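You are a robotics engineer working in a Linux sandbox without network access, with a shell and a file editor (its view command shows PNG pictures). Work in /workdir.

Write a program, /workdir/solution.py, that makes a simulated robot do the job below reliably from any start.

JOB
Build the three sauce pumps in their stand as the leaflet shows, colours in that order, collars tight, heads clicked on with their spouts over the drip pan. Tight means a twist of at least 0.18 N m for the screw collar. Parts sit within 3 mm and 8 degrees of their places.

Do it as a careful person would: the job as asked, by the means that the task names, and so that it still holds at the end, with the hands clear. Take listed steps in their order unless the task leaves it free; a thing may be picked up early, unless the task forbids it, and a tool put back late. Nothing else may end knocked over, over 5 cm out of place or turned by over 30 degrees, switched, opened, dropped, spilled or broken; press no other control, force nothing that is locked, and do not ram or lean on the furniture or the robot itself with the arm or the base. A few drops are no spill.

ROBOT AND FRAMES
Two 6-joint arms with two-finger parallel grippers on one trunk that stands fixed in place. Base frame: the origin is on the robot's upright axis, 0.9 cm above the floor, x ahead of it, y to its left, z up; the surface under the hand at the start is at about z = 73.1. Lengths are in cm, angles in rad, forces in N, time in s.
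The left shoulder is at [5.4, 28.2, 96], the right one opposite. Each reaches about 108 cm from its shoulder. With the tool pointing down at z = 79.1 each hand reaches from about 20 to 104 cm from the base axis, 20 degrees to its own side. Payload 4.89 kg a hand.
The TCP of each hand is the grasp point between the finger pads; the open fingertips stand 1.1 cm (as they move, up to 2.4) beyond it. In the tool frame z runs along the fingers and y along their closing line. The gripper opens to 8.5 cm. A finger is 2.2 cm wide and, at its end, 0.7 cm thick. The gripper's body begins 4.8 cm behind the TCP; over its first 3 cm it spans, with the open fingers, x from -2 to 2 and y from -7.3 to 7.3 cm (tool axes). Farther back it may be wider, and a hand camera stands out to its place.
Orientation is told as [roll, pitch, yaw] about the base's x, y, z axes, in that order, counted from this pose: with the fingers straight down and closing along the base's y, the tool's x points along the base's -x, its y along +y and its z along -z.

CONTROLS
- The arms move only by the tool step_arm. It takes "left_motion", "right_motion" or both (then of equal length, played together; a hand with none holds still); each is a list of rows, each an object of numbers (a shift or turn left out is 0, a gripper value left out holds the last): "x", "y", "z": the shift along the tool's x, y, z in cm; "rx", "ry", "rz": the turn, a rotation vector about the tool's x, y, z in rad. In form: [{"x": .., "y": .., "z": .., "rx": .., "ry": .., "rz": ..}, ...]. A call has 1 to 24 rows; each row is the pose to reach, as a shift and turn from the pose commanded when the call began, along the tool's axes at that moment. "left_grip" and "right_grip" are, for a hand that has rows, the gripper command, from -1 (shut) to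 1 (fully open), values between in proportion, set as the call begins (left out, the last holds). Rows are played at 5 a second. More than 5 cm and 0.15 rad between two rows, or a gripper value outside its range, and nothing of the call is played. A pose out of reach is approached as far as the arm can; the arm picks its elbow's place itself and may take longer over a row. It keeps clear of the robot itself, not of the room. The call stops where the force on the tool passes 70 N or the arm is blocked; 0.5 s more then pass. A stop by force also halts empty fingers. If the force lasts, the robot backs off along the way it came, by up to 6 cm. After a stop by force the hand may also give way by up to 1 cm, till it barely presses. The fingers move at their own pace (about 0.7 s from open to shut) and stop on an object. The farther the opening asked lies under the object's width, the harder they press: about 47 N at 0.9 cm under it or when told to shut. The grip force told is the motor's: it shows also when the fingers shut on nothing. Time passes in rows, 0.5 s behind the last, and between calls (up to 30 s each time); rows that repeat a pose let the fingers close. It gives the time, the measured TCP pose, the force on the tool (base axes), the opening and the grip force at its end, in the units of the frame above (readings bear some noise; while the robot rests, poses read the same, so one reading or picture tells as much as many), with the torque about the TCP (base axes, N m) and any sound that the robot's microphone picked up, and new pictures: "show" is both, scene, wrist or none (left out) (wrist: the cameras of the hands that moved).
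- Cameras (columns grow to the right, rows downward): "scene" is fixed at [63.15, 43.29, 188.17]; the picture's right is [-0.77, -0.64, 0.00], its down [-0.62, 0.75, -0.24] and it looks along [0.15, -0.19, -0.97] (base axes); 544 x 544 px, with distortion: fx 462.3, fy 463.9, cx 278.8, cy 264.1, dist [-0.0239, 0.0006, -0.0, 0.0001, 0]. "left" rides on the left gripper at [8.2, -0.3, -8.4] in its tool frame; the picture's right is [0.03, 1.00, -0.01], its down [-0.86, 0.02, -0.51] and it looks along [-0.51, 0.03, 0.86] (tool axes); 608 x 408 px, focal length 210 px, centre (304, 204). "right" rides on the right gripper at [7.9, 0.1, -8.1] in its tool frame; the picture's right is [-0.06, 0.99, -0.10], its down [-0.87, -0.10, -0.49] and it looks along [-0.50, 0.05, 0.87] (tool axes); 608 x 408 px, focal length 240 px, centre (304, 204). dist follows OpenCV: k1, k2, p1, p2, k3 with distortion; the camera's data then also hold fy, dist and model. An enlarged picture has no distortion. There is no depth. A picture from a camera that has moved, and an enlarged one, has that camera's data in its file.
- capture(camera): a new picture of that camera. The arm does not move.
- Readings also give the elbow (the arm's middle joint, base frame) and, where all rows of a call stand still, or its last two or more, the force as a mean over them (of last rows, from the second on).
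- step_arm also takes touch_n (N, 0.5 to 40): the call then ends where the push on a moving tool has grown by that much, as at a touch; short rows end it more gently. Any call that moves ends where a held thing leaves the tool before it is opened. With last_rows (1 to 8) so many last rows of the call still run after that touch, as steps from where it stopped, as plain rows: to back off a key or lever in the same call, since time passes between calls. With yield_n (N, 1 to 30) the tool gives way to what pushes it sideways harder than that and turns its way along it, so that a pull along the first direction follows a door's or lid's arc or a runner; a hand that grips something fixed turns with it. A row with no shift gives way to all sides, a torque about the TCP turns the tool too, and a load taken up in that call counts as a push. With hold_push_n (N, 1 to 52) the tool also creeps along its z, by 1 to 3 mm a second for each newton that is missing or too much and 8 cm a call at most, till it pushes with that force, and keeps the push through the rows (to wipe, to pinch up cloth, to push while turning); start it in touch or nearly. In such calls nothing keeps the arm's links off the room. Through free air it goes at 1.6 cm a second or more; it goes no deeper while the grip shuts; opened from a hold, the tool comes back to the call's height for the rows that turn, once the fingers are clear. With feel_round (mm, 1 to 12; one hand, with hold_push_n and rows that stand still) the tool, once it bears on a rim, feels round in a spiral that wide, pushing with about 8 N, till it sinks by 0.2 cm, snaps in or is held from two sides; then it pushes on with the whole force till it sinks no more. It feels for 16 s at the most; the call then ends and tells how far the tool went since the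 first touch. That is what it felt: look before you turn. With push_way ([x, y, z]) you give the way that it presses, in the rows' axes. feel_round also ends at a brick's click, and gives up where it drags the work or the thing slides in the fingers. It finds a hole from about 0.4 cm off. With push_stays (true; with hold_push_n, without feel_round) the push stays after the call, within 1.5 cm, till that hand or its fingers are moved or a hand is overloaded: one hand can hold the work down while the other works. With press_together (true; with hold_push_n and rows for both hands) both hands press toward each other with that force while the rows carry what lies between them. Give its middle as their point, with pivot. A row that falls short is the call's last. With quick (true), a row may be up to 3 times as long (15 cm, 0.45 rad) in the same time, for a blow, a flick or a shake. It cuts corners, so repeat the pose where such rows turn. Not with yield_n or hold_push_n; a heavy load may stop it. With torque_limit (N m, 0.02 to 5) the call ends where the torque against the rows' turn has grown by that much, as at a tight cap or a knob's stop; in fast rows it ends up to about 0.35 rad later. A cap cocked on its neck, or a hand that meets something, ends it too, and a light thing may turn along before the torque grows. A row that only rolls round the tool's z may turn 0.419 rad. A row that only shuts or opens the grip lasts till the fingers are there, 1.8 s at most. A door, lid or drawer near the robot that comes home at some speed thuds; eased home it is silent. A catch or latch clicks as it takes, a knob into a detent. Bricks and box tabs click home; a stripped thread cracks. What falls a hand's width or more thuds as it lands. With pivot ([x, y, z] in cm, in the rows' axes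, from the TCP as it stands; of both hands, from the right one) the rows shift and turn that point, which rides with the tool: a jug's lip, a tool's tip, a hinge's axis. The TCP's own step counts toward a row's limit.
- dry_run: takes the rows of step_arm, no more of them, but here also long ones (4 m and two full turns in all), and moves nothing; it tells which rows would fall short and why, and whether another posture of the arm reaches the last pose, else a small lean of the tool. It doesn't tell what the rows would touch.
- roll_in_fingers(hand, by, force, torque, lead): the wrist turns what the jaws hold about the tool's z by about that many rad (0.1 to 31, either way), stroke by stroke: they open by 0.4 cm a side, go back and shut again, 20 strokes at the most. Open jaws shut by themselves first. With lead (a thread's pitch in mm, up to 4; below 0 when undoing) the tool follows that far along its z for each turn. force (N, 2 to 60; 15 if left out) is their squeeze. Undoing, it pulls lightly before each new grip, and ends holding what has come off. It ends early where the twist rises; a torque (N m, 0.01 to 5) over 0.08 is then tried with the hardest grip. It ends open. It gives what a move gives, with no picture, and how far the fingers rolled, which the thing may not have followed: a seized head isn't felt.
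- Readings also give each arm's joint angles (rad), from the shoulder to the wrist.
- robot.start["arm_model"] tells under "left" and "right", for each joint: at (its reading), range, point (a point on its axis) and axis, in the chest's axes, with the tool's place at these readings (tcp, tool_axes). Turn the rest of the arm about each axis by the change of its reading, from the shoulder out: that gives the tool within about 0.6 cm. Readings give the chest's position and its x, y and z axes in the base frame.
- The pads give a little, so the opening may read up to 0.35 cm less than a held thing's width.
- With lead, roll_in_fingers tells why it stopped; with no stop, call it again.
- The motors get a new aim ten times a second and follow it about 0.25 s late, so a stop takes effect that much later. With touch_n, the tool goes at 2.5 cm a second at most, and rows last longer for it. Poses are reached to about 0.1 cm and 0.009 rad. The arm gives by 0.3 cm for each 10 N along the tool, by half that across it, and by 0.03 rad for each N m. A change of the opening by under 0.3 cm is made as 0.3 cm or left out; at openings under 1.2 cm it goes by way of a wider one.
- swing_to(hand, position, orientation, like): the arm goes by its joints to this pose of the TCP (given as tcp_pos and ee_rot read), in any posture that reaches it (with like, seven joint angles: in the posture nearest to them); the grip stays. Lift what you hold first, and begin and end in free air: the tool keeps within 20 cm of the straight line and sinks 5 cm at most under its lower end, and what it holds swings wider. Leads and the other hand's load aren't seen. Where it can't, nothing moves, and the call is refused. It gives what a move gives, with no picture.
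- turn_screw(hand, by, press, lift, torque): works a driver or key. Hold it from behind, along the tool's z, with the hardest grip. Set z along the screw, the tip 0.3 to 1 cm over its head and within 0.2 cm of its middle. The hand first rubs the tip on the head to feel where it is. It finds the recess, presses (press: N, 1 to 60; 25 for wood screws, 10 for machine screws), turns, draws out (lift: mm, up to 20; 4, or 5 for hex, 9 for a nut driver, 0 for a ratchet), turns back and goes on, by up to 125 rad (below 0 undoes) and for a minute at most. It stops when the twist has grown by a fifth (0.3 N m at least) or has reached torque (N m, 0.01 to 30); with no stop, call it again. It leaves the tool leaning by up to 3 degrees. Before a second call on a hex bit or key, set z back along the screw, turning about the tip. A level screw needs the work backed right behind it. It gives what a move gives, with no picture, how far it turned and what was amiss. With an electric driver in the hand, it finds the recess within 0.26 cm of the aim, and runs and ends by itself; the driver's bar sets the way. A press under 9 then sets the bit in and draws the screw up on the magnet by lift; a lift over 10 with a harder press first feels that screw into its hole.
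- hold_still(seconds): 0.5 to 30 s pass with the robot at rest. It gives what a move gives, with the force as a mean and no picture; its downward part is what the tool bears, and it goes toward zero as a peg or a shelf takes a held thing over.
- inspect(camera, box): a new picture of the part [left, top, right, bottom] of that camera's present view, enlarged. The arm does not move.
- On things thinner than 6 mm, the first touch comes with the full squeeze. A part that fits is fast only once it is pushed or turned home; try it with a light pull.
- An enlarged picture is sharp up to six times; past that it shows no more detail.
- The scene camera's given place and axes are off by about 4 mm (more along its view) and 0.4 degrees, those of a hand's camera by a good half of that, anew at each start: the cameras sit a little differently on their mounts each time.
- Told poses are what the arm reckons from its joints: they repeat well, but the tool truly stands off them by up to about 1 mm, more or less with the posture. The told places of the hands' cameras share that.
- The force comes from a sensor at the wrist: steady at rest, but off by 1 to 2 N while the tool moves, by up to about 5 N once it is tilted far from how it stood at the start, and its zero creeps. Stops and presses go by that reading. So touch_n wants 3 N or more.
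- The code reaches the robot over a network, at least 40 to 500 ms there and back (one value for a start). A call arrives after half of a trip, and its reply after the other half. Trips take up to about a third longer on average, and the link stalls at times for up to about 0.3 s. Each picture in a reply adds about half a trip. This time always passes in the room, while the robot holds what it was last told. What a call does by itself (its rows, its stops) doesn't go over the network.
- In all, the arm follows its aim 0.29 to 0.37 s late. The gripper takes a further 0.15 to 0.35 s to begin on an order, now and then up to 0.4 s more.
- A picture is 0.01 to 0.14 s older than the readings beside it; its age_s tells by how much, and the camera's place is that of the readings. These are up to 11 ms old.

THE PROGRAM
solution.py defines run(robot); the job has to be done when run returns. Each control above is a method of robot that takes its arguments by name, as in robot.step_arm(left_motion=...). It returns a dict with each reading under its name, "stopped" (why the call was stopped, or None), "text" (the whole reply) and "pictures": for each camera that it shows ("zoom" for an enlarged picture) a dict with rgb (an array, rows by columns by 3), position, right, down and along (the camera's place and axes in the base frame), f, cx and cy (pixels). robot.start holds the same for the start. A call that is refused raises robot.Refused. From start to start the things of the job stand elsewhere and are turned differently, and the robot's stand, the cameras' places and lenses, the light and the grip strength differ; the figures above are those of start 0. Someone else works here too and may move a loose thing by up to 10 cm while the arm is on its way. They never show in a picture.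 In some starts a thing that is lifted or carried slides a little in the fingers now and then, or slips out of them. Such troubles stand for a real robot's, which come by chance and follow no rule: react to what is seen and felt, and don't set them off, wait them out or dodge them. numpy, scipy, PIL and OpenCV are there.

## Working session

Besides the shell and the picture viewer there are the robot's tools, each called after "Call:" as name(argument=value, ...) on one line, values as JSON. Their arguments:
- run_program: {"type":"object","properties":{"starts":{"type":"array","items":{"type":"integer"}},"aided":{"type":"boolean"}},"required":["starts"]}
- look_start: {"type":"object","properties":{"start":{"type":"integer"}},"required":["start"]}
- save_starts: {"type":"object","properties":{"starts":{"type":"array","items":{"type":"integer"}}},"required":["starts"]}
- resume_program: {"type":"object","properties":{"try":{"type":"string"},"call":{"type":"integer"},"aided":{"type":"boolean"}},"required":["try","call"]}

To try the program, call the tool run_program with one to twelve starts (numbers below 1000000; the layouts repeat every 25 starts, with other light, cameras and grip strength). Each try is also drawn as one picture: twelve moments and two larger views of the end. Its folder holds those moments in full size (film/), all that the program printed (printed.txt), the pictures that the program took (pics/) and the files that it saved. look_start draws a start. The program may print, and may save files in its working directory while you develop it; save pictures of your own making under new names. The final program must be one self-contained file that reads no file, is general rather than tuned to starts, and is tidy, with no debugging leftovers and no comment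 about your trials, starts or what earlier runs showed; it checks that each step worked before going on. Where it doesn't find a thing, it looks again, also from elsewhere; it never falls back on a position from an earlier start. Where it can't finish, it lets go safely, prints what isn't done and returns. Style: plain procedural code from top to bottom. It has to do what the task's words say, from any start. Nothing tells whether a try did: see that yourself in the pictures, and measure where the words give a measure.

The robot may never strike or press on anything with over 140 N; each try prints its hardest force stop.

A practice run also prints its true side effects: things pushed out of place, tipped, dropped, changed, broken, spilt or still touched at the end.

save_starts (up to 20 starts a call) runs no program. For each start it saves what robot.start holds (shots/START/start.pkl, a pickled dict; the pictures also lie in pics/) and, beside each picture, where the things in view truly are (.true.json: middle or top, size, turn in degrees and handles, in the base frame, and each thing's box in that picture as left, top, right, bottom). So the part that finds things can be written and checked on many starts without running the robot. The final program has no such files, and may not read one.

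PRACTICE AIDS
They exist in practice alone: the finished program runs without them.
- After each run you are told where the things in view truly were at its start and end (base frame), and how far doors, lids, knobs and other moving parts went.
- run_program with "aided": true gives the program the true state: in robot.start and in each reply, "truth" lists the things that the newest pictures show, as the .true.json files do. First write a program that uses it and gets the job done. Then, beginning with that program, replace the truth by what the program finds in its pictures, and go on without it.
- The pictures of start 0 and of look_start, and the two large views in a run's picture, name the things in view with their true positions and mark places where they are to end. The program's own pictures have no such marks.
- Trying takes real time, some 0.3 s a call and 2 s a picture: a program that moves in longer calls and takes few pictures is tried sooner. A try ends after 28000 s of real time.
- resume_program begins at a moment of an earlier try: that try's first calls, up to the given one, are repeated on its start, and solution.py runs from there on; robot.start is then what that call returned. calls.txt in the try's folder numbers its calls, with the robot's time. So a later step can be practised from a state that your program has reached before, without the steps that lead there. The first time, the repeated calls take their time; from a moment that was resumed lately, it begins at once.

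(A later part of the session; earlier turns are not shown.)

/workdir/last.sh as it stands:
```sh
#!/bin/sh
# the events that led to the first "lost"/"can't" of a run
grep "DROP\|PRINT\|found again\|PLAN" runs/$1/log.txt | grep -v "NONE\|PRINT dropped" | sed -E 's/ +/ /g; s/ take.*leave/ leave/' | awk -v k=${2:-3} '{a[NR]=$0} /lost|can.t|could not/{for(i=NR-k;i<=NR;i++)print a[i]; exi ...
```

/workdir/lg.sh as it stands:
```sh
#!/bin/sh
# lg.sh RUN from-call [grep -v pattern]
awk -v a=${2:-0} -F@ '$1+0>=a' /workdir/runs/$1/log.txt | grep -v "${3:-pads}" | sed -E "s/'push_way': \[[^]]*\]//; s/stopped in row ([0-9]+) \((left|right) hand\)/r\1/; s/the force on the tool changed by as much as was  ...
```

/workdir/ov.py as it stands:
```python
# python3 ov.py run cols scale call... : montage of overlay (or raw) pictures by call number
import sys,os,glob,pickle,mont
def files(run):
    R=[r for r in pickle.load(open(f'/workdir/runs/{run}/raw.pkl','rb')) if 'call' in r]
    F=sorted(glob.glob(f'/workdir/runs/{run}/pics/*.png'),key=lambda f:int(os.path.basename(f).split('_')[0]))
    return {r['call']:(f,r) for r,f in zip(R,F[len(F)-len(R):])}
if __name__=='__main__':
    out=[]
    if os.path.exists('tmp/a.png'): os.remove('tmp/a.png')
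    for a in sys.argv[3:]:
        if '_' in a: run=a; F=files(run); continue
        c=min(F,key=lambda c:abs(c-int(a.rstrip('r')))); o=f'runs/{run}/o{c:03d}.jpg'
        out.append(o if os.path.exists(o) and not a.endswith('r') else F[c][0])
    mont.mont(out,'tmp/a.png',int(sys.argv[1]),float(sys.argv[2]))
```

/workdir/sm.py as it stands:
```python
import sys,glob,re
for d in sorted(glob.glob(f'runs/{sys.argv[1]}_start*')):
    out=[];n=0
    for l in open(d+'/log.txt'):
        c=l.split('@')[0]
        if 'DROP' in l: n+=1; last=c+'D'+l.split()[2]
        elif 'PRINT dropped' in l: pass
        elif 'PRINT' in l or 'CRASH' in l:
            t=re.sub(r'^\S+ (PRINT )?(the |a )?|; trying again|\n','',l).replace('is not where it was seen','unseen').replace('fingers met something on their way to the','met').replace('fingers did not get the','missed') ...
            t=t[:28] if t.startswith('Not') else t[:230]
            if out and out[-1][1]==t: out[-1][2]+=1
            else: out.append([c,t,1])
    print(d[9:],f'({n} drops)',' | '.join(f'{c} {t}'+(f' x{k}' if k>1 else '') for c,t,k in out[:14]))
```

Call:
run_program(starts=[177,182,183,184,186,187])

```text
start 177: the program ran to its end; ended at 2407 s after 707 calls; force stops 0; side effects: none; picture: runs/026_start177/film.png
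truly, at the start (base frame, cm): pump stand middle [92.6, 22.1, 77.3], turned -94.0 degrees; pump bottle middle [81.0, 54.6, 80.2], turned -84.0 degrees; pump barrel middle [98.7, 59.2, 75.8], turned -107.0 degrees; pump plunger middle [89.0, 49.6, 78.9], turned -81.0 degrees; name plate middle [97.7, -26.0, 77.5], turned -119.0 degrees; pump bottle middle [108.0, 38.9, 80.2], turned 127.0 degrees; pump barrel middle [71.1, 47.8, 75.8], turned 89.0 degrees; pump plunger middle [88.6, 44.4, 78.9], turned -17.0 degrees; name plate middle [94.8, -24.3, 77.5], turned -119.0 degrees; pump bottle middle [66.3, 37.2, 80.2], turned 175.0 degrees; pump barrel middle [78.3, 39.5, 75.8], turned -93.0 degrees; pump plunger middle [88.2, 39.2, 78.9], turned -123.0 degrees; name plate middle [91.9, -22.7, 77.5], turned -119.0 degrees; drip pan middle [71.3, 19.9, 75.9], turned 91.0 degrees; screw collar middle [73.6, -20.9, 76.4], turned -36.0 degrees; pump head middle [65.9, -7.4, 76.2], turned 172.0 degrees
truly, at the end (base frame, cm): pump stand middle [78.0, 18.0, 77.3], turned -90.0 degrees; pump bottle middle [81.5, 25.5, 80.9], turned -90.0 degrees; pump plunger middle [81.4, 10.5, 87.8], turned 163.0 degrees; name plate middle [78.0, 25.6, 79.3], turned -91.0 degrees; pump bottle middle [81.4, 18.0, 80.9], turned 92.0 degrees; pump plunger middle [81.4, 18.0, 87.8], turned -17.0 degrees; name plate middle [77.9, 18.1, 79.3], turned -90.0 degrees; pump bottle middle [81.4, 10.4, 80.9], turned 89.0 degrees; pump plunger middle [81.5, 25.5, 87.8], turned -77.0 degrees; name plate middle [78.0, 10.5, 79.3], turned -90.0 degrees; drip pan middle [73.8, 18.1, 76.6], turned 90.0 degrees; screw collar middle [81.4, 10.4, 86.5], turned 139.0 degrees; pump head middle [78.6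, 25.5, 91.5], turned -91.0 degrees; screw collar middle [81.4, 18.0, 86.5], turned 76.0 degrees; pump head middle [78.4, 18.0, 91.4], turned -91.0 degrees; screw collar middle [81.5, 25.5, 86.5], turned -156.0 degrees

start 182: the program ran to its end; ended at 2566 s after 702 calls; force stops 0; side effects: sauce bottle on the floor; picture: runs/026_start182/film.png
truly, at the start (base frame, cm): pump stand middle [86.7, 23.0, 77.4], turned 15.0 degrees; pump bottle middle [72.7, 56.2, 80.4], turned -124.0 degrees; pump barrel middle [96.7, 53.9, 76.1], turned -49.0 degrees; pump plunger middle [87.3, 58.4, 79.1], turned -80.0 degrees; name plate middle [95.4, -12.4, 77.6], turned -80.0 degrees; pump bottle middle [87.3, 71.3, 80.4], turned 4.0 degrees; pump barrel middle [90.6, 63.8, 75.9], turned -111.0 degrees; pump plunger middle [86.9, 52.9, 79.1], turned 165.0 degrees; name plate middle [91.9, -13.0, 77.6], turned -80.0 degrees; pump bottle middle [83.5, 36.9, 80.4], turned -66.0 degrees; pump barrel middle [106.0, 47.2, 75.9], turned 60.0 degrees; pump plunger middle [86.5, 47.5, 79.1], turned 23.0 degrees; name plate middle [88.5, -13.6, 77.6], turned -80.0 degrees; drip pan middle [66.5, 17.0, 75.9], turned -92.0 degrees; screw collar middle [65.2, -8.6, 76.4], turned 68.0 degrees; pump head middle [75.6, -10.7, 76.2], turned -78.0 degrees
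truly, at the end (base frame, cm): pump stand middle [80.1, 13.9, 77.4], turned -90.0 degrees; pump bottle middle [83.6, 21.9, 81.2], turned 180.0 degrees; pump barrel middle [96.7, 53.9, 76.1], turned -49.0 degrees; pump plunger middle [87.3, 58.4, 79.1], turned -80.0 degrees; name plate middle [80.0, 21.8, 79.5], turned -90.0 degrees; pump bottle middle [76.1, 90.1, 3.6], turned 7.0 degrees; pump barrel middle [90.6, 63.8, 75.9], turned -111.0 degrees; pump plunger middle [86.9, 52.9, 79.1], turned 165.0 degrees; name plate middle [80.1, 13.9, 79.5], turned -90.0 degrees; pump bottle middle [83.8, 6.0, 81.2], turned -90.0 degrees; pump barrel middle [106.0, 47.2, 75.9], turned 60.0 degrees; pump plunger middle [86.5, 47.5, 79.1], turned 23.0 degrees; name plate middle [80.1, 6.0, 79.5], turned -89.0 degrees; drip pan middle [75.8, 13.9, 76.7], turned -90.0 degrees; screw collar middle [65.2, -8.6, 76.4], turned 68.0 degrees; pump head middle [75.6, -10.7, 76.2], turned -78.0 degrees

start 183: the program ran to its end; ended at 1626 s after 519 calls; force stops 0; side effects: none; picture: runs/026_start183/film.png
truly, at the start (base frame, cm): pump stand middle [87.9, 16.5, 76.9], turned -94.0 degrees; pump bottle middle [66.4, 42.3, 79.7], turned -100.0 degrees; pump barrel middle [75.4, 40.1, 75.5], turned -12.0 degrees; pump plunger middle [90.2, 50.6, 78.5], turned 141.0 degrees; name plate middle [91.7, -18.5, 77.1], turned -104.0 degrees; pump bottle middle [69.8, 53.5, 79.7], turned -109.0 degrees; pump barrel middle [84.0, 56.1, 75.5], turned -119.0 degrees; pump plunger middle [87.5, 46.2, 78.5], turned -161.0 degrees; name plate middle [95.0, -18.8, 77.1], turned -104.0 degrees; pump bottle middle [64.2, -4.9, 79.7], turned -87.0 degrees; pump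 barrel middle [61.9, 49.4, 75.5], turned 101.0 degrees; pump plunger middle [84.8, 41.9, 78.5], turned -130.0 degrees; name plate middle [88.7, -17.2, 77.1], turned -104.0 degrees; drip pan middle [69.1, 15.5, 75.5], turned -65.0 degrees; screw collar middle [77.9, -7.9, 76.0], turned 133.0 degrees; pump head middle [81.9, -3.1, 75.8], turned 82.0 degrees
truly, at the end (base frame, cm): pump stand middle [77.8, 16.0, 76.9], turned -90.0 degrees; pump bottle middle [81.2, 23.4, 80.5], turned -90.0 degrees; pump plunger middle [81.2, 8.5, 87.2], turned 160.0 degrees; name plate middle [77.8, 23.4, 78.9], turned -90.0 degrees; pump bottle middle [81.2, 15.9, 80.5], turned -91.0 degrees; pump plunger middle [81.3, 16.0, 87.2], turned -148.0 degrees; name plate middle [77.8, 16.0, 78.9], turned -90.0 degrees; pump bottle middle [81.2, 8.5, 80.5], turned -179.0 degrees; name plate middle [77.7, 8.6, 78.9], turned -91.0 degrees; drip pan middle [73.7, 16.0, 76.2], turned -90.0 degrees; screw collar middle [81.2, 8.5, 85.9], turned -103.0 degrees; pump head middle [78.5, 23.4, 90.8], turned -90.0 degrees; screw collar middle [81.2, 23.4, 85.9], turned -19.0 degrees; pump head middle [78.4, 16.0, 90.8], turned -90.0 degrees; screw collar middle [81.2, 15.9, 85.9], turned -34.0 degrees; pump head middle [78.3, 8.5, 90.7], turned -90.0 degrees

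start 184: the program ran to its end; ended at 3606 s after 1126 calls; force stops 0; side effects: sauce collar on the floor; picture: runs/026_start184/film.png
truly, at the start (base frame, cm): pump stand middle [89.7, 17.7, 77.0], turned -77.0 degrees; pump bottle middle [76.5, 59.9, 79.8], turned 126.0 degrees; pump barrel middle [107.1, 52.9, 75.8], turned 88.0 degrees; pump plunger middle [95.6, 53.8, 78.6], turned 66.0 degrees; name plate middle [91.4, -20.1, 77.1], turned -103.0 degrees; pump bottle middle [100.1, 34.4, 79.8], turned 176.0 degrees; pump barrel middle [74.3, 68.3, 75.5], turned 102.0 degrees; pump plunger middle [94.5, 48.8, 78.6], turned -47.0 degrees; name plate middle [88.0, -20.0, 77.1], turned -104.0 degrees; pump bottle middle [98.0, 65.3, 79.8], turned -92.0 degrees; pump barrel middle [88.1, 36.6, 75.5], turned 100.0 degrees; pump plunger middle [93.5, 43.7, 78.6], turned 116.0 degrees; name plate middle [94.4, -21.6, 77.1], turned -104.0 degrees; drip pan middle [73.4, 30.3, 75.5], turned -86.0 degrees; screw collar middle [85.3, 0.9, 76.1], turned -169.0 degrees; pump head middle [74.2, -17.4, 75.9], turned -68.0 degrees
truly, at the end (base frame, cm): pump stand middle [82.0, 18.1, 77.0], turned -90.0 degrees; pump bottle middle [85.4, 25.6, 80.6], turned 89.0 degrees; pump plunger middle [85.5, 25.6, 87.4], turned 77.0 degrees; name plate middle [82.0, 25.6, 79.0], turned 89.0 degrees; pump bottle middle [85.4, 18.0, 80.6], turned 180.0 degrees; pump barrel middle [85.5, 25.6, 82.0], turned 68.0 degrees; pump plunger middle [85.4, 18.0, 87.4], turned 0.0 degrees; name plate middle [81.9, 18.1, 79.0], turned 90.0 degrees; pump bottle middle [85.4, 10.5, 80.6], turned -90.0 degrees; pump plunger middle [85.4, 10.5, 87.4], turned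 173.0 degrees; name plate middle [81.9, 10.6, 79.0], turned -90.0 degrees; drip pan middle [77.8, 18.1, 76.3], turned 90.0 degrees; screw collar middle [85.4, 18.0, 86.1], turned 121.0 degrees; pump head middle [74.2, -17.4, 75.9], turned -68.0 degrees; screw collar middle [85.4, 10.5, 86.1], turned 70.0 degrees; pump head middle [72.6, -8.4, 75.9], turned -23.0 degrees

start 186: the program ran to its end; ended at 3603 s after 1096 calls; force stops 0; side effects: none; picture: runs/026_start186/film.png
truly, at the start (base frame, cm): pump stand middle [85.3, 5.6, 76.1], turned 48.0 degrees; pump bottle middle [69.0, 64.9, 79.1], turned 96.0 degrees; pump barrel middle [109.6, 41.6, 74.7], turned -26.0 degrees; pump plunger middle [85.6, 46.2, 77.8], turned -127.0 degrees; name plate middle [92.5, -25.4, 76.3], turned -97.0 degrees; pump bottle middle [64.8, 50.6, 79.1], turned -149.0 degrees; pump barrel middle [78.4, 26.0, 74.7], turned -139.0 degrees; pump plunger middle [84.9, 40.9, 77.8], turned 143.0 degrees; name plate middle [95.9, -25.8, 76.3], turned -97.0 degrees; pump bottle middle [66.8, 32.7, 79.1], turned -127.0 degrees; pump barrel middle [77.2, 57.5, 74.7], turned 68.0 degrees; pump plunger middle [84.1, 35.7, 77.8], turned 145.0 degrees; name plate middle [89.2, -24.8, 76.3], turned -98.0 degrees; drip pan middle [65.3, 15.1, 74.7], turned 86.0 degrees; screw collar middle [80.5, -16.0, 75.2], turned -15.0 degrees; pump head middle [87.9, -37.4, 75.0], turned -55.0 degrees
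truly, at the end (base frame, cm): pump stand middle [80.0, 4.0, 76.1], turned -90.0 degrees; pump bottle middle [83.4, 11.7, 79.8], turned 1.0 degrees; pump plunger middle [83.5, -3.8, 86.8], turned -174.0 degrees; name plate middle [79.9, 11.7, 78.2], turned -90.0 degrees; pump bottle middle [83.4, 4.0, 79.8], turned 0.0 degrees; pump plunger middle [83.4, 3.9, 86.8], turned 124.0 degrees; name plate middle [79.9, 4.0, 78.2], turned -90.0 degrees; pump bottle middle [83.5, -3.7, 79.8], turned -91.0 degrees; pump plunger middle [83.4, 11.7, 86.8], turned -104.0 degrees; name plate middle [79.9, -3.8, 78.2], turned -90.0 degrees; drip pan middle [75.7, 3.9, 75.4], turned 90.0 degrees; screw collar middle [83.5, -3.7, 85.5], turned 173.0 degrees; pump head middle [80.5, 11.6, 90.6], turned -89.0 degrees; screw collar middle [83.4, 11.7, 85.5], turned 127.0 degrees; pump head middle [80.5, 3.9, 90.6], turned -90.0 degrees; screw collar middle [83.4, 4.0, 85.5], turned 12.0 degrees

start 187: the program ran to its end; ended at 2912 s after 830 calls; force stops 0; side effects: sauce plunger on the floor; picture: runs/026_start187/film.png
truly, at the start (base frame, cm): pump stand middle [83.8, 16.4, 76.8], turned -111.0 degrees; pump bottle middle [78.0, 35.6, 79.8], turned 5.0 degrees; pump barrel middle [81.3, 46.3, 75.3], turned -178.0 degrees; pump plunger middle [91.4, 57.1, 78.5], turned 92.0 degrees; name plate middle [76.7, -12.9, 77.0], turned -112.0 degrees; pump bottle middle [72.7, 51.0, 79.8], turned -105.0 degrees; pump barrel middle [61.5, 50.9, 75.3], turned 151.0 degrees; pump plunger middle [89.2, 52.2, 78.5], turned 6.0 degrees; name plate middle [80.2, -13.4, 77.0], turned -113.0 degrees; pump bottle middle [87.7, 35.9, 79.8], turned -19.0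 degrees; pump barrel middle [96.9, 28.8, 75.3], turned 35.0 degrees; pump plunger middle [87.0, 47.2, 78.5], turned -44.0 degrees; name plate middle [83.1, -15.5, 77.0], turned -112.0 degrees; drip pan middle [67.9, 22.8, 75.3], turned -88.0 degrees; screw collar middle [68.8, -2.7, 75.9], turned -159.0 degrees; pump head middle [103.9, -18.6, 75.7], turned 5.0 degrees
truly, at the end (base frame, cm): pump stand middle [82.0, 16.2, 76.8], turned -90.0 degrees; pump bottle middle [85.5, 24.1, 80.6], turned 0.0 degrees; pump barrel middle [85.6, 16.2, 82.1], turned 98.0 degrees; pump plunger middle [85.6, 8.3, 87.8], turned 106.0 degrees; name plate middle [81.9, 24.1, 79.0], turned -90.0 degrees; pump bottle middle [85.5, 16.2, 80.6], turned -90.0 degrees; pump barrel middle [85.5, 24.0, 82.1], turned 72.0 degrees; pump plunger middle [56.0, 32.4, 1.0], turned 43.0 degrees; name plate middle [81.9, 16.2, 79.0], turned -90.0 degrees; pump bottle middle [85.6, 8.3, 80.6], turned 0.0 degrees; pump barrel middle [85.6, 8.3, 82.1], turned 39.0 degrees; pump plunger middle [85.5, 24.0, 87.8], turned -30.0 degrees; name plate middle [81.9, 8.4, 79.0], turned -90.0 degrees; drip pan middle [77.7, 16.3, 76.1], turned -90.0 degrees; screw collar middle [68.8, -2.7, 75.9], turned -159.0 degrees; pump head middle [103.9, -18.6, 75.7], turned 5.0 degrees
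```

```bash
cd /workdir && python3 sm.py 026; for s in 182 184 187; do ./last.sh 026_start$s 3; done; grep -h DROP runs/026_start*/log.txt | awk '{print $3,$4,$NF}' | tr '\n' ';'
```

```text
start177 (6 drops) 655 head is not home | 707 The three pumps are built.
start182 (3 drops) 409 bottle is lost | 430 bottle is not home | 561 bottle is lost | 568 bottle is not home | 700 bottle is lost | 702 Not done: the step with the 
start183 (2 drops) 310 barrel unseen | 519 The three pumps are built.
start184 (6 drops) 241 plate slipped x2 | 393 pan slipped | 791 collar is lost | 857 collar is not home | 987 collar is lost | 994 collar is not home | 1124 collar is lost | 1126 Not done: the step with the 
start186 (9 drops) 311 barrel unseen | 673 met collar x8 | 869 head unseen | 910 head does not go in | 1036 head is not home | 1096 The three pumps are built.
start187 (3 drops) 493 plunger is lost | 515 plunger is not home | 669 plunger is lost | 675 plunger is not home | 829 plunger is lost | 830 Not done: the step with the 
250@817 PLAN bottleR 0s [72.63 56.29 74.9 ] t0 y56 left w5.3 leave [83.57 21.86 84.51] t180 y-180 
266@868 PLAN bottleB 0s [87.24 71.24 74.9 ] t0 y4 left w5.3 leave [83.58 13.99 84.51] t180 y-180 
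274@893 DROP bottleB 27/38 [78.73 25.87 89.42] t0 y1 h14.5
409@1424 PRINT a bottle is lost
629@1892 PLAN plunger 5s [93.08 22.86 75.03] t0 y-90 left w1.1 leave [84.86 10.61 91.44] t165 y165 
649@1942 PLAN collar 1s [66.88 -5.36 74.55] t0 y0 left w3.9 leave [85.38 25.49 87.35] t180 y166 
656@1962 DROP collar 17/26 [80.97 11.46 90.25] t0 y11 h15.7
791@2415 PRINT a collar is lost
316@1000 PLAN plunger 3s [86.94 47.19 74.77] t0 y-114 left w1.2 leave [85.52 23.86 91.93] t180 y171 
331@1045 PLAN plunger 2s [89.12 52.12 74.77] t0 y-114 left w1.2 leave [85.58 16.04 91.93] t180 y171 
338@1065 DROP plunger 4/27 [85.66 51.42 79.76] t0 y-111 h5.5
493@1655 PRINT a plunger is lost
barrel 12/19 h13.7;plunger 2/14 h5.4;plunger 3/29 h5.5;collar 12/25 h4.4;headB 15/22 h18.5;headY 3/19 h2.5;plateR 15/23 h3.5;plateB 4/19 h7.5;bottleB 27/38 h14.5;bottleR 12/26 h4.5;barrel 24/30 h14.8;headR 4/16 h4.5;plateB 2/28 h6.5;plateY 4/24 h4.5;pan 18/24 h8.5;collar 17/26 h15.7;collar 5/19 h5.0;plateR 6/22 h6.4;bottleB 2/37 h3.5;bottleR 8/31 h5.5;barrel 2/29 h8.8;barrel 17/24 h14.9;plunger 8/20 h2.5;collar 6/16 h15.9;headR 2/26 h2.7;headY 17/25 h19.5;pan 4/11 h3.5;barrel 2/18 h2.5;plunger 4/27 h5.5;
```

```bash
cd /workdir && W=150 ./lg.sh 026_start186 640 "pads\|~\|glimpses\|FIND\|0.0deg\|NONE\|PRINT" | awk -F@ '$1<765' | head -24; echo; W=150 ./lg.sh 026_start186 886 "pads\|~\|glimpses\|FIND\|NONE\|held" | awk -F@ '$1<912' | head -24;  W=150 ./lg.sh 026_start186 1000 "pads" | grep "seat head\|found again head" | head -8; W=150 ./lg.sh 026_start177 600 "pads" | grep "seat head\|found again head" | head -8; python3 ov.py 3 0.8 026_start186 668 671 899
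```

```text
669@2067 found again collar [86.76 -38.07 76.62] t180 y-2
669@2067 PLAN collar 37s [86.76 -38.07 76.62] t180 y-2 right w4.0 take [86.71 -39.27 76.78] t135 y88 leave [77.43 -29.01 76.85] t135 y120 VIA
671@2101 fit collar 0.73 d [-0.01 0.01 0.13] 0.9deg [86.75 -38.06 76.75] t180 y-2
673@2107 state [86.72 -40.3 77.83] t135 y88 F [1.5 0. 1.4] M [0.04, 0.14, 0.13] w 5.0 r2:
689@2154 found again collar [86.76 -38.06 76.62] t180 y-3
689@2154 PLAN collar 36s [86.76 -38.06 76.62] t180 y-3 right w4.0 take [86.7 -39.27 76.78] t135 y-93 leave [78. -28.86 76.85] t135 y-90 VIA
692@2193 fit collar 0.67 d [-0.04 -0.11 0.07] 3.2deg [86.72 -38.17 76.69] t180 y0
694@2198 state [86.78 -40.35 77.78] t135 y-89 F [0.5 -0.6 2.2] M [0.06, 0.12, 0.1] w 5.0 r3:
710@2244 found again collar [86.76 -38.06 76.62] t180 y-2
710@2244 PLAN collar 35s [86.76 -38.06 76.62] t180 y-2 right w4.0 take [86.73 -39.27 76.78] t135 y88 leave [77.43 -29.01 76.85] t135 y120 VIA
712@2278 fit collar 0.71 d [-0.01 0.01 0.03] 1.2deg [86.76 -38.05 76.65] t180 y-3
714@2284 state [86.66 -40.19 77.79] t135 y87 F [1.1 0.3 1.5] M [0.11, 0.1, 0.1] w 5.04 r3:
730@2330 found again collar [86.76 -38.06 76.62] t180 y-3
730@2330 PLAN collar 33s [86.76 -38.06 76.62] t180 y-3 right w4.0 take [86.69 -39.27 76.78] t135 y-93 leave [78. -28.86 76.85] t135 y-90 VIA
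733@2369 fit collar 0.66 d [-0.02 -0.14 0.07] 3.2deg [86.74 -38.19 76.69] t180 y0
735@2374 state [86.84 -40.18 77.69] t135 y-90 F [1.4 0.2 0.1] M [0.03, 0.15, 0.12] w 5.04 r3:
751@2420 found again collar [86.77 -38.05 76.62] t180 y-25
751@2420 PLAN collar 34s [86.77 -38.05 76.62] t180 y-25 right w4.0 take [86.26 -39.15 76.78] t135 y65 leave [77.43 -29.01 76.85] t135 y120 VIA
753@2454 fit collar 0.67 d [-0.01 0. 0.02] 0.8deg [86.76 -38.05 76.64] t180 y-26
755@2459 state [85.87 -39.92 77.66] t135 y65 F [1.2 -0.1 0.2] M [0.07, 0.15, 0.11] w 5.04 r2:

887@3015 fit headB 0.75 d [-0.07 -0.05 0.16] 0.2deg [90.78 -35.1 73.81] t0 y-17 hue 0.49/0.46
890@3024 grasped w 3.00/2.97
894@3034 fit collar 0.63 d [0.02 0.01 0.02] 0.0deg [83.48 11.69 83.93] t0 y30
895@3038 lowered headB 1.42
896@3040 pushed 14 1.41 F14 clicks 0
897@3057 pushed 14 {feel_round: 2} 1.41 F9 clicks 0
900@3060 fit collar 0.64 d [0.03 0.01 0.01] 0.0deg [83.51 11.7 83.92] t0 y30
901@3064 lowered headB 1.38
902@3067 pushed 14 1.37 F14 clicks 0
903@3084 pushed 14 {feel_round: 3} 1.42 F8 clicks 0
906@3087 fit collar 0.63 d [-0.02 0.02 0.02] 0.0deg [83.49 11.73 83.92] t0 y30
907@3091 lowered headB 1.39
908@3093 pushed 14 1.39 F14 clicks 0
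909@3110 pushed 14 {feel_round: 4} 1.38 F9 clicks 0
910@3112 PRINT the head does not go in; trying again
910@3112 state [82.78 11.93 94.75] t148 y171 F [1.3 0. -0.6] M [0.0, 0.16, -0.06] w 3.0 
1013@3384 found again headY [73.38 -17.48 73.65] t0 y-93
1036@3441 seat headR 0.79 d [0.1 -0.03 0.13] 0.1deg [83.5 3.91 89.29] t0 y-90 hue 0.00/-0.06
1036@3441 seat headY 0.79 d [0.02 0.03 0.46] 1.3deg [83.49 -3.71 89.63] t0 y-89 hue 0.81/0.80
1036@3441 seat headB 0.71 d [0.03 -0.01 0.09] 1.6deg [83.48 11.71 89.25] t0 y-89 hue 0.49/0.46
1067@3534 found again headY [83.54 -3.68 89.64] t0 y-89
1085@3577 seat headR 0.70 d [-0.06 -0.03 0.09] 0.1deg [83.34 3.91 89.26] t0 y-90 hue -0.01/-0.06
1085@3577 seat headY 0.79 d [-0.14 -0.03 0.13] 0.2deg [83.34 -3.76 89.29] t0 y-90 hue 0.80/0.80
1085@3577 seat headB 0.69 d [-0.03 -0.06 0.14] 1.2deg [83.4 11.66 89.3 ] t0 y-89 hue 0.48/0.46
610@2079 found again headY [77.76 -3.49 76.37] t88 y10
655@2256 seat headR 0.82 d [0.06 0.01 0.12] 3.7deg [81.52 25.51 90.33] t0 y-93 hue 0.13/0.15
655@2256 seat headY 0.75 d [0.02 -0.01 0.04] 0.4deg [81.4 10.42 90.24] t0 y-90 hue 0.87/0.88
655@2256 seat headB 0.69 d [0. 0. 0.06] 1.3deg [81.36 17.96 90.26] t0 y-91 hue 0.58/0.53
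683@2345 found again headR [81.56 25.5 90.31] t1 y-93
696@2378 seat headR 0.79 d [0.03 -0. -0.02] 0.1deg [81.57 25.52 90.19] t0 y-90 hue 0.14/0.15
696@2378 seat headY 0.78 d [0.04 -0.04 0. ] 0.1deg [81.43 10.41 90.21] t0 y-90 hue 0.87/0.88
696@2378 seat headB 0.69 d [-0. -0.01 -0.01] 0.2deg [81.39 17.98 90.2 ] t0 y-90 hue 0.58/0.53
```

View /workdir/tmp/a.png

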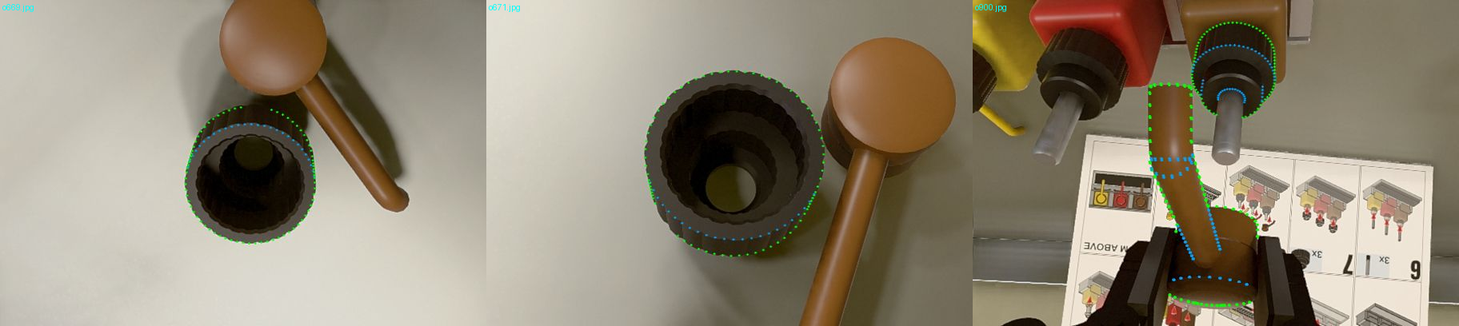

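```bash
cd /workdir; ls; wc -l src/*.py; cat build.sh; grep -n "met something" src/*.py
```

```text
__pycache__
build.sh
dev.py
devmodels.py
e1.py
ed.py
last.sh
lg.sh
m5.py
m6.py
mont.py
old
ov.py
pics
runs
shots
sim.py
sm.py
sm.sh
solution.py
src
start0
t1.py
t10.py
t11.py
t12.py
t13.py
t14.py
t15.py
t16.py
t17.py
t18.py
t19.py
t2.py
t3.py
t4.py
t5.py
t6.py
t7.py
t8.py
t9.py
t9b.py
tmp
tri.py
    20 src/00_head.py
    62 src/10_frames.py
   122 src/20_solids.py
   220 src/25_things.py
    49 src/27_pumps.py
   123 src/30_arms.py
   190 src/40_vision.py
   262 src/45_search.py
   264 src/50_plan.py
   326 src/60_look.py
   204 src/70_carry.py
   323 src/80_job.py
    17 src/x1.py
     9 src/x7.py
     8 src/x8.py
     3 src/x9.py
    93 src/z_log.py
  2295 total
#!/bin/sh
# ./build.sh final | ./build.sh [extra dev file]
cd /workdir
if [ "$1" = final ]; then cat src/[0-9]*.py > solution.py; else cat src/[0-9]*.py $1 src/z_log.py > solution.py; fi
python3 -m py_compile solution.py && wc -l solution.py
src/70_carry.py:73:        raise Mishap(f"the fingers met something on their way to the {thing.kind}")
```

```bash
cd /workdir; cat src/00_head.py src/30_arms.py src/70_carry.py
```

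```text
"""Build three sauce pumps in their stand, as the leaflet shows.

The hand cameras survey the table, and every thing is found by fitting the edges of its
shape to the pictures. The stand is set where both arms reach it. Each part is then looked
at again, picked up, measured in the fingers, put in under force control and checked.
Lengths are in cm, angles in rad, forces in N. A pose is a 4 x 4 matrix.
"""

import math
from functools import cache
from types import SimpleNamespace

import cv2
import numpy as np
from scipy.spatial import ConvexHull, cKDTree
from scipy.spatial.transform import Rotation


class Mishap(RuntimeError):
    """Something went amiss that another attempt may put right."""


# ----------------------------------------------------------------------------
# Arms: reach, bulk and plain moves
# ----------------------------------------------------------------------------

SHOULDER = np.array([6.0, 42.0, 96.0])
UPPER_ARM, FOREARM, WRIST, SIDE_STEP, TOOL = 42.5, 39.2, 10.0, 13.4, 24.2
OPEN = 8.5


def posture(hand, poses):
    """How the arm holds each tool pose: its angles, its stretch and where its joints are."""
    shoulder = SHOULDER * (1, hand.side, 1)
    wrist = poses[..., :3, 3] - TOOL * poses[..., :3, 2]
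    x, y, z = np.moveaxis(wrist - shoulder, -1, 0)
    out = np.sqrt(np.maximum(x * x + y * y - SIDE_STEP ** 2, 1.0))
    heading = np.arctan2(y, x) + np.arctan2(hand.side * SIDE_STEP, out)
    ahead = np.stack([np.cos(heading), np.sin(heading), 0 * heading], axis=-1)
    forward = np.einsum("...i,...ij->...j", ahead, poses[..., :3, :3])
    leftward = np.einsum("...i,...ij->...j", np.cross(UP, ahead), poses[..., :3, :3])
    pitch = np.arctan2(-forward[..., 2], -poses[..., 2, 2])
    lean = np.arcsin(np.clip(leftward[..., 2], -1, 1))
    roll = np.arctan2(-leftward[..., 0], leftward[..., 1])
    out, z = out - WRIST * np.cos(pitch), z + WRIST * np.sin(pitch)
    stretch = np.hypot(out, z)
    rise = np.arctan2(z, out) + np.arccos(np.clip(
        (UPPER_ARM ** 2 + stretch ** 2 - FOREARM ** 2) / (2 * UPPER_ARM * stretch), -1, 1))
    elbow = shoulder + UPPER_ARM * (np.cos(rise)[..., None] * ahead + np.sin(rise)[..., None] * UP)
    cuff = shoulder + out[..., None] * ahead + z[..., None] * UP
    knuckle = cuff - hand.side * SIDE_STEP * np.cross(UP, ahead)
    reached = (stretch > 28) & (stretch < 81.4) & (np.abs(roll) < 2.97) & (np.abs(lean) < 1.1)
    return SimpleNamespace(angles=np.stack([heading, pitch, lean, roll], axis=-1), stretch=stretch,
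                           joints=np.stack([elbow, cuff, knuckle, wrist], axis=-2), reached=reached)


def fingertip(opening):
    """How far the fingertips stand beyond the TCP."""
    return math.sqrt(5.715 ** 2 - (opening / 2 - 0.52) ** 2) - 3.21


def gripper_balls(opening):
    """Balls (x, y, z, radius) that fill the gripper and its camera, in the tool frame."""
    tip, half = fingertip(opening), opening / 2
    finger = [(x, half + 0.42, tip - 0.5, 0.4) for x in (-0.65, 0, 0.65)]
    finger += [(x, half + 0.36, tip - back, 0.4)
               for x in (-0.75, 0, 0.75) for back in (1.0, 1.8, 2.6, 3.4)]
    finger += [(x, half + 0.8, tip - back, 0.55) for x in (-0.55, 0.55) for back in (1.2, 2.1, 3.0)]
    finger += [(x, half + y, tip - back, 0.7)
               for x in (-1.3, 0, 1.3) for y, back in ((0.9, 4.2), (1.8, 4.6), (2.5, 5.1))]
    finger += [(0, half + 1.2, tip - 6.8, 2.2), (0, half / 2 + 2.8, -9.0, 2.4),
               (-1.6, 1.6, -8.4, 2.3), (1.6, 1.6, -8.4, 2.3)]
    link = np.linspace((half + 2.2, tip - 5.2), (5.7, -6.4 - 0.28 * opening), 4)[1:]
    finger += [(x, y, z, 1.0) for x in (-0.6, 0.6) for y, z in link]
    body = [(0, 0, -back, 4.6) for back in (11, 14, 17, 20)]
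    body += [(-4.4, 0, -11, 2.6), (8.4, 0, -10.2, 3.0), (5.5, 0, -13.5, 2.8)]
    return np.array(finger + [(x, -y, z, radius) for x, y, z, radius in finger] + body)


def note(hand, reply):
    """Keep the readings of a reply."""
    name, hand.reply = hand.name, reply
    hand.clicks += any(sound in reply["text"].partition("heard")[2] for sound in ("snap", "click"))
    axes = Rotation.from_euler("xyz", reply[f"{name}_ee_rot"]).as_matrix()
    hand.tool = frame(axes, reply[f"{name}_tcp_pos"]) @ DOWN
    hand.force = np.array(reply[f"{name}_contact_force"], float)
    hand.opening = min(reply[f"{name}_grip_width"], OPEN + 0.1)


def between(hand, start, end, step=4.5):
    """Poses along a straight line, turning the way that keeps the wrist in its range."""
    first, last = posture(hand, np.array([start, end])).angles
    count = max(1, math.ceil(apart(start, end)[0] / step))
    while True:
        poses = [start] + [
            frame(Rotation.from_euler("ZYX", angles[:3]).as_matrix(), point)
            @ spin(z=angles[3]) @ DOWN
            for angles, point in zip(np.linspace(first, last, count + 1)[1:],
                                     np.linspace(start[:3, 3], end[:3, 3], count + 1)[1:])]
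        widest = max(apart(one, two)[1] for one, two in zip(poses, poses[1:]))
        if widest < 0.14:
            return poses[1:]
        count = math.ceil(count * widest / 0.135)


def check_load(hand):
    """Let the load's pose follow the hand, and notice when the fingers have lost it."""
    if hand.load:
        place(hand.load, hand.tool @ hand.hold)
        if (hand.opening < max(hand.width - 0.7, hand.width / 2)
                or "left the tool" in (hand.reply["stopped"] or "")):
            kind, hand.load = hand.load.kind, None
            raise Mishap(f"the {kind} slipped out of the fingers")


def play(hand, poses, opening=None, **guard):
    """Move through poses; tell whether the move ran to its end."""
    if opening is not None:
        guard[f"{hand.name}_grip"] = float(np.clip(2 * opening / OPEN - 1, -1, 1))
    for first in range(0, len(poses), 24):
        batch = poses[first:first + 24]
        steps = [inverse(hand.aim) @ pose for pose in batch]
        rows = [dict(zip(("x", "y", "z", "rx", "ry", "rz"),
                         map(float, (*step[:3, 3], *turn_of(step))))) for step in steps]
        note(hand, hand.robot.step_arm(**{f"{hand.name}_motion": rows}, **guard))
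        lag = inverse(batch[-1]) @ hand.tool
        distance, angle = apart(batch[-1], hand.tool)
        trust = 1.0 if hand.reply["stopped"] or distance > 0.12 or angle > 0.012 else 0.25
        hand.aim = batch[-1] @ shift(*trust * lag[:3, 3]) @ spin(*trust * turn_of(lag))
        check_load(hand)
        if hand.reply["stopped"]:
            return False
    return True


def move(hand, pose, step=4.5, **guard):
    """Move straight to a pose and settle there."""
    return play(hand, between(hand, hand.aim, pose, step) + [pose], **guard)


def set_opening(hand, opening):
    """Drive the fingers to an opening and wait till they stand."""
    play(hand, [hand.aim] * 6, opening)


# ----------------------------------------------------------------------------
# Picking up and putting down
# ----------------------------------------------------------------------------

EXTRA_MOVE = 4.0
ATTEMPTS = 12
LYING_ABOUT = ("pan", "bottle", "barrel", "collar", "head")


def alike_poses(thing, pose):
    return pose @ turns(KINDS[thing.kind][2] or 24)


def plan_move(world, thing, goals, goal_costs=0.0):
    """The hand and grip that bring a thing to a goal, or to a stop from which that can be done.

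    It tries the direct way, then stops on the table, and then stops that turn the thing over.
    """
    every = grips_of(thing)
    tree = obstacles(without(world.things, *family(thing)))
    takes = grip_costs(world, every, [thing.pose], tree)
    for miss in thing.misses:
        takes += [2 * (np.abs(grip.pose - miss).max() < 0.6) for grip in every]
    useful = np.array([grip.cost < MAKESHIFT for grip in every])
    leaves = np.full((len(goals), *takes.shape[1:]), np.inf)
    leaves[..., useful] = grip_costs(world, grips_of(thing, MAKESHIFT), goals, tree) + goal_costs
    least = takes.min() + leaves.min(initial=np.inf)
    useful[np.argsort(takes[0].min(axis=0))[:40]] = True
    for rests in (0, 1, 4) if np.isfinite(least) else ():
        useful |= (rests > 1) & (np.random.default_rng(0).random(len(every)) * len(every) < 700)
        grips = [grip for grip, kept in zip(every, useful) if kept]
        poses, onward = goals, leaves[..., useful]
        if rests:
            stops, stop_costs = free_poses(world, thing, rests=rests)
            at_stops = grip_costs(world, grips, stops, tree)
            poses = np.concatenate([goals, stops])
            for _ in range(3):
                beyond = (at_stops + onward.min(axis=0)).min(axis=(1, 2), keepdims=True)
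                onward = np.concatenate([onward[:len(goals)],
                                         at_stops + stop_costs + EXTRA_MOVE + beyond])
        costs = takes[..., useful] + onward
        if costs.min() < (np.inf if rests else least + EXTRA_MOVE):
            pose, hand, grip = cheapest(costs)
            return SimpleNamespace(hand=world.hands[hand], grip=grips[grip], goal=poses[pose],
                                   final=pose < len(goals))
    return None


def sink_to_ground(hand, width):
    """Lower the fingers onto what lies under them, and leave them a little room to shut."""
    if not play(hand, between(hand, hand.aim, shift(z=-0.55) @ hand.aim, 0.04), touch_n=4):
        growth = fingertip(width) - fingertip(hand.opening)
        move(hand, shift(z=-0.5 * growth * hand.tool[2, 2]) @ hand.tool)


def grasp(world, hand, thing, grip):
    """Look at a thing once more and shut the fingers on it."""
    take_turn(world, hand)
    above = thing.pose @ grip.pose @ shift(z=-APPROACH)
    room = clearance(world, obstacles(world.things), hand, above[None], gripper_balls(OPEN))
    travel(world, hand, above, OPEN if np.min(room) > 0.5 else grip.opening)
    if not still_there(world, thing, [snap(hand, apply(thing.pose, thing.shape.corners * 1.2))]):
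        raise Mishap(f"the {thing.kind} is not where it was seen")
    height = np.ptp(apply(thing.pose, thing.shape.corners)[:, 2])
    flat = thing.kind in ("plate", "plunger") and height < 1.8
    tool = shift(z=0.15 * flat) @ thing.pose @ grip.pose
    set_opening(hand, grip.opening)
    play(hand, between(hand, hand.aim, tool @ shift(z=-4)) + [tool @ shift(z=-0.3), tool, tool],
         touch_n=6)
    if apart(hand.tool, tool)[0] > 0.3:
        raise Mishap(f"the fingers met something on their way to the {thing.kind}")
    if flat:
        sink_to_ground(hand, grip.width)
    set_opening(hand, grip.width - 1.2)
    if abs(hand.opening - grip.width) > 0.35 or hand.opening < 0.1:
        raise Mishap(f"the fingers did not get the {thing.kind}")
    detach(world, thing)
    hand.load, hand.origin = thing, thing.pose
    hand.width, hand.hold = hand.opening, inverse(hand.tool) @ thing.pose


def lift(world, hand):
    """Lift the load, and draw it out from under whatever stands over it."""
    move(hand, shift(z=2.7) @ hand.aim, 0.9)
    points = apply(hand.load.pose, hand.load.shape.skin)
    others = obstacles(without(world.things, *family(hand.load))).data
    roof = cKDTree(others[others[:, 2] > points[:, 2].max(), :2])
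    covered = points[roof.query(points[:, :2])[0] < 0.5, :2]
    if len(covered):
        way = unit(hand.tool[:2, 3] - covered.mean(axis=0))
        move(hand, shift(*way * (np.ptp(covered @ way) + 1.5)) @ hand.aim, touch_n=6)


def release(hand):
    """Open the fingers a little and draw them back."""
    hand.load = None
    set_opening(hand, hand.opening + 1.0)
    move(hand, hand.aim @ shift(z=-APPROACH), 1.5)


def measure_load(hand, picture):
    """See how the load sits in the fingers; a head may also have turned about its own axis."""
    load, start, best = hand.load, hand.load.pose, 0.32
    for turn in (0, -0.1, 0.1) if load.kind == "head" else (0,):
        place(load, start @ spin(z=turn))
        if load.kind == "head":
            fit(load, [picture], leeway=TURNED, doubt=0.3, pivot=load.pose)
        share = refit(load, [picture], family(load), IN_FINGERS, hand.tool)
        if share > best + 0.03:
            best, hand.hold = share, inverse(hand.tool) @ load.pose
    place(load, hand.tool @ hand.hold)
    if best < 0.35:
        raise Mishap(f"the {load.kind} is askew in the fingers")


def hover(world, hand, goal, height, beneath=()):
    """Hold the load over a goal and measure it there; give the picture."""
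    travel(world, hand, within_reach(hand, shift(z=height) @ goal @ inverse(hand.hold)))
    picture = snap(hand, np.concatenate([apply(hand.load.pose, hand.load.shape.corners), *beneath]))
    measure_load(hand, picture)
    return picture


def set_down(hand, goal):
    """Lower the load till it bears at a goal, and let go of it."""
    tool = goal @ inverse(hand.hold)
    if move(hand, shift(z=0.8) @ tool, 0.5, touch_n=6):
        move(hand, shift(z=-0.2) @ tool, 0.15, touch_n=5)
    release(hand)


def put_down(world, hand, goal):
    load = hand.load
    lift(world, hand)
    hover(world, hand, goal, 2.5)
    set_down(hand, goal)
    place(load, goal)


def give_up_load(world, hand):
    """After a mishap, put back what the hand still holds, and get the hand clear."""
    try:
        if hand.load:
            travel(world, hand, within_reach(hand, shift(z=3.5) @ hand.origin @ inverse(hand.hold)))
            return set_down(hand, hand.origin)
    except Mishap as mishap:
        print(mishap)
    return release(hand)


def make_room(world, thing, goals, goal_costs):
    """Move the neighbour aside that keeps the hands from a thing or from its goals."""
    ends = np.array([thing.pose, *goals[:1]])[:, :3, 3]
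    movable = [other for other in without(world.things, thing)
               if other.kind in LYING_ABOUT and other.pump is None]
    movable.sort(key=lambda other: np.linalg.norm(middle_of(other) - ends, axis=1).min()
                 - other.shape.size)
    racks = without(all_of(world, "rack"), thing)
    for gone in [*([other] for other in movable[:4] + racks), movable[:3], movable[:3] + racks]:
        fewer = without(world.things, *sum(map(family, gone), []))
        plan = plan_move(among(world, fewer), thing, goals, goal_costs)
        if plan:
            if gone[0].kind == "rack" and gone[0].home is None:
                gone[0].home = gone[0].pose
            zone = [np.array(ring(radius, 0, x, y))[:, :2]
                    for radius in (1, 3.5, 6) for pose in (thing.pose, plan.goal)
                    for x, y, _ in apply(pose @ plan.grip.pose, np.outer((0, -6, -12, -18), UP))]
            return carry(world, gone[0], *free_poses(world, gone[0], zone))
    raise RuntimeError(f"the {thing.kind} can't be reached")


def advance(world, thing, goals, goal_costs, finish):
    """Make one move with a thing toward its goals, or clear up a mishap; tell if it is there."""
    for origin in thing.pose @ turns(KINDS[thing.kind][2] or 4):
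        place(thing, origin)
        plan = plan_move(world, thing, goals, goal_costs)
        if plan:
            break
    else:
        settle(world, thing)
        make_room(world, thing, goals, goal_costs)
        return False
    try:
        grasp(world, plan.hand, thing, plan.grip)
        (finish if plan.final else put_down)(world, plan.hand, plan.goal)
        thing.misses.clear()
        return plan.final
    except Mishap as mishap:
        thing.misses.append(plan.grip.pose)
        trouble, *suspects = mishap.args
        print(f"{trouble}; trying again")
        give_up_load(world, plan.hand)
    for suspect in suspects:
        find_again(world, suspect)
    find_again(world, thing, [origin, plan.goal])
    return False


def carry(world, thing, goals, goal_costs=0.0):
    """Put a thing down at one of the goals."""
    if not any(advance(world, thing, goals, goal_costs, put_down) for _ in range(ATTEMPTS)):
        raise RuntimeError(f"the {thing.kind} could not be moved")
```

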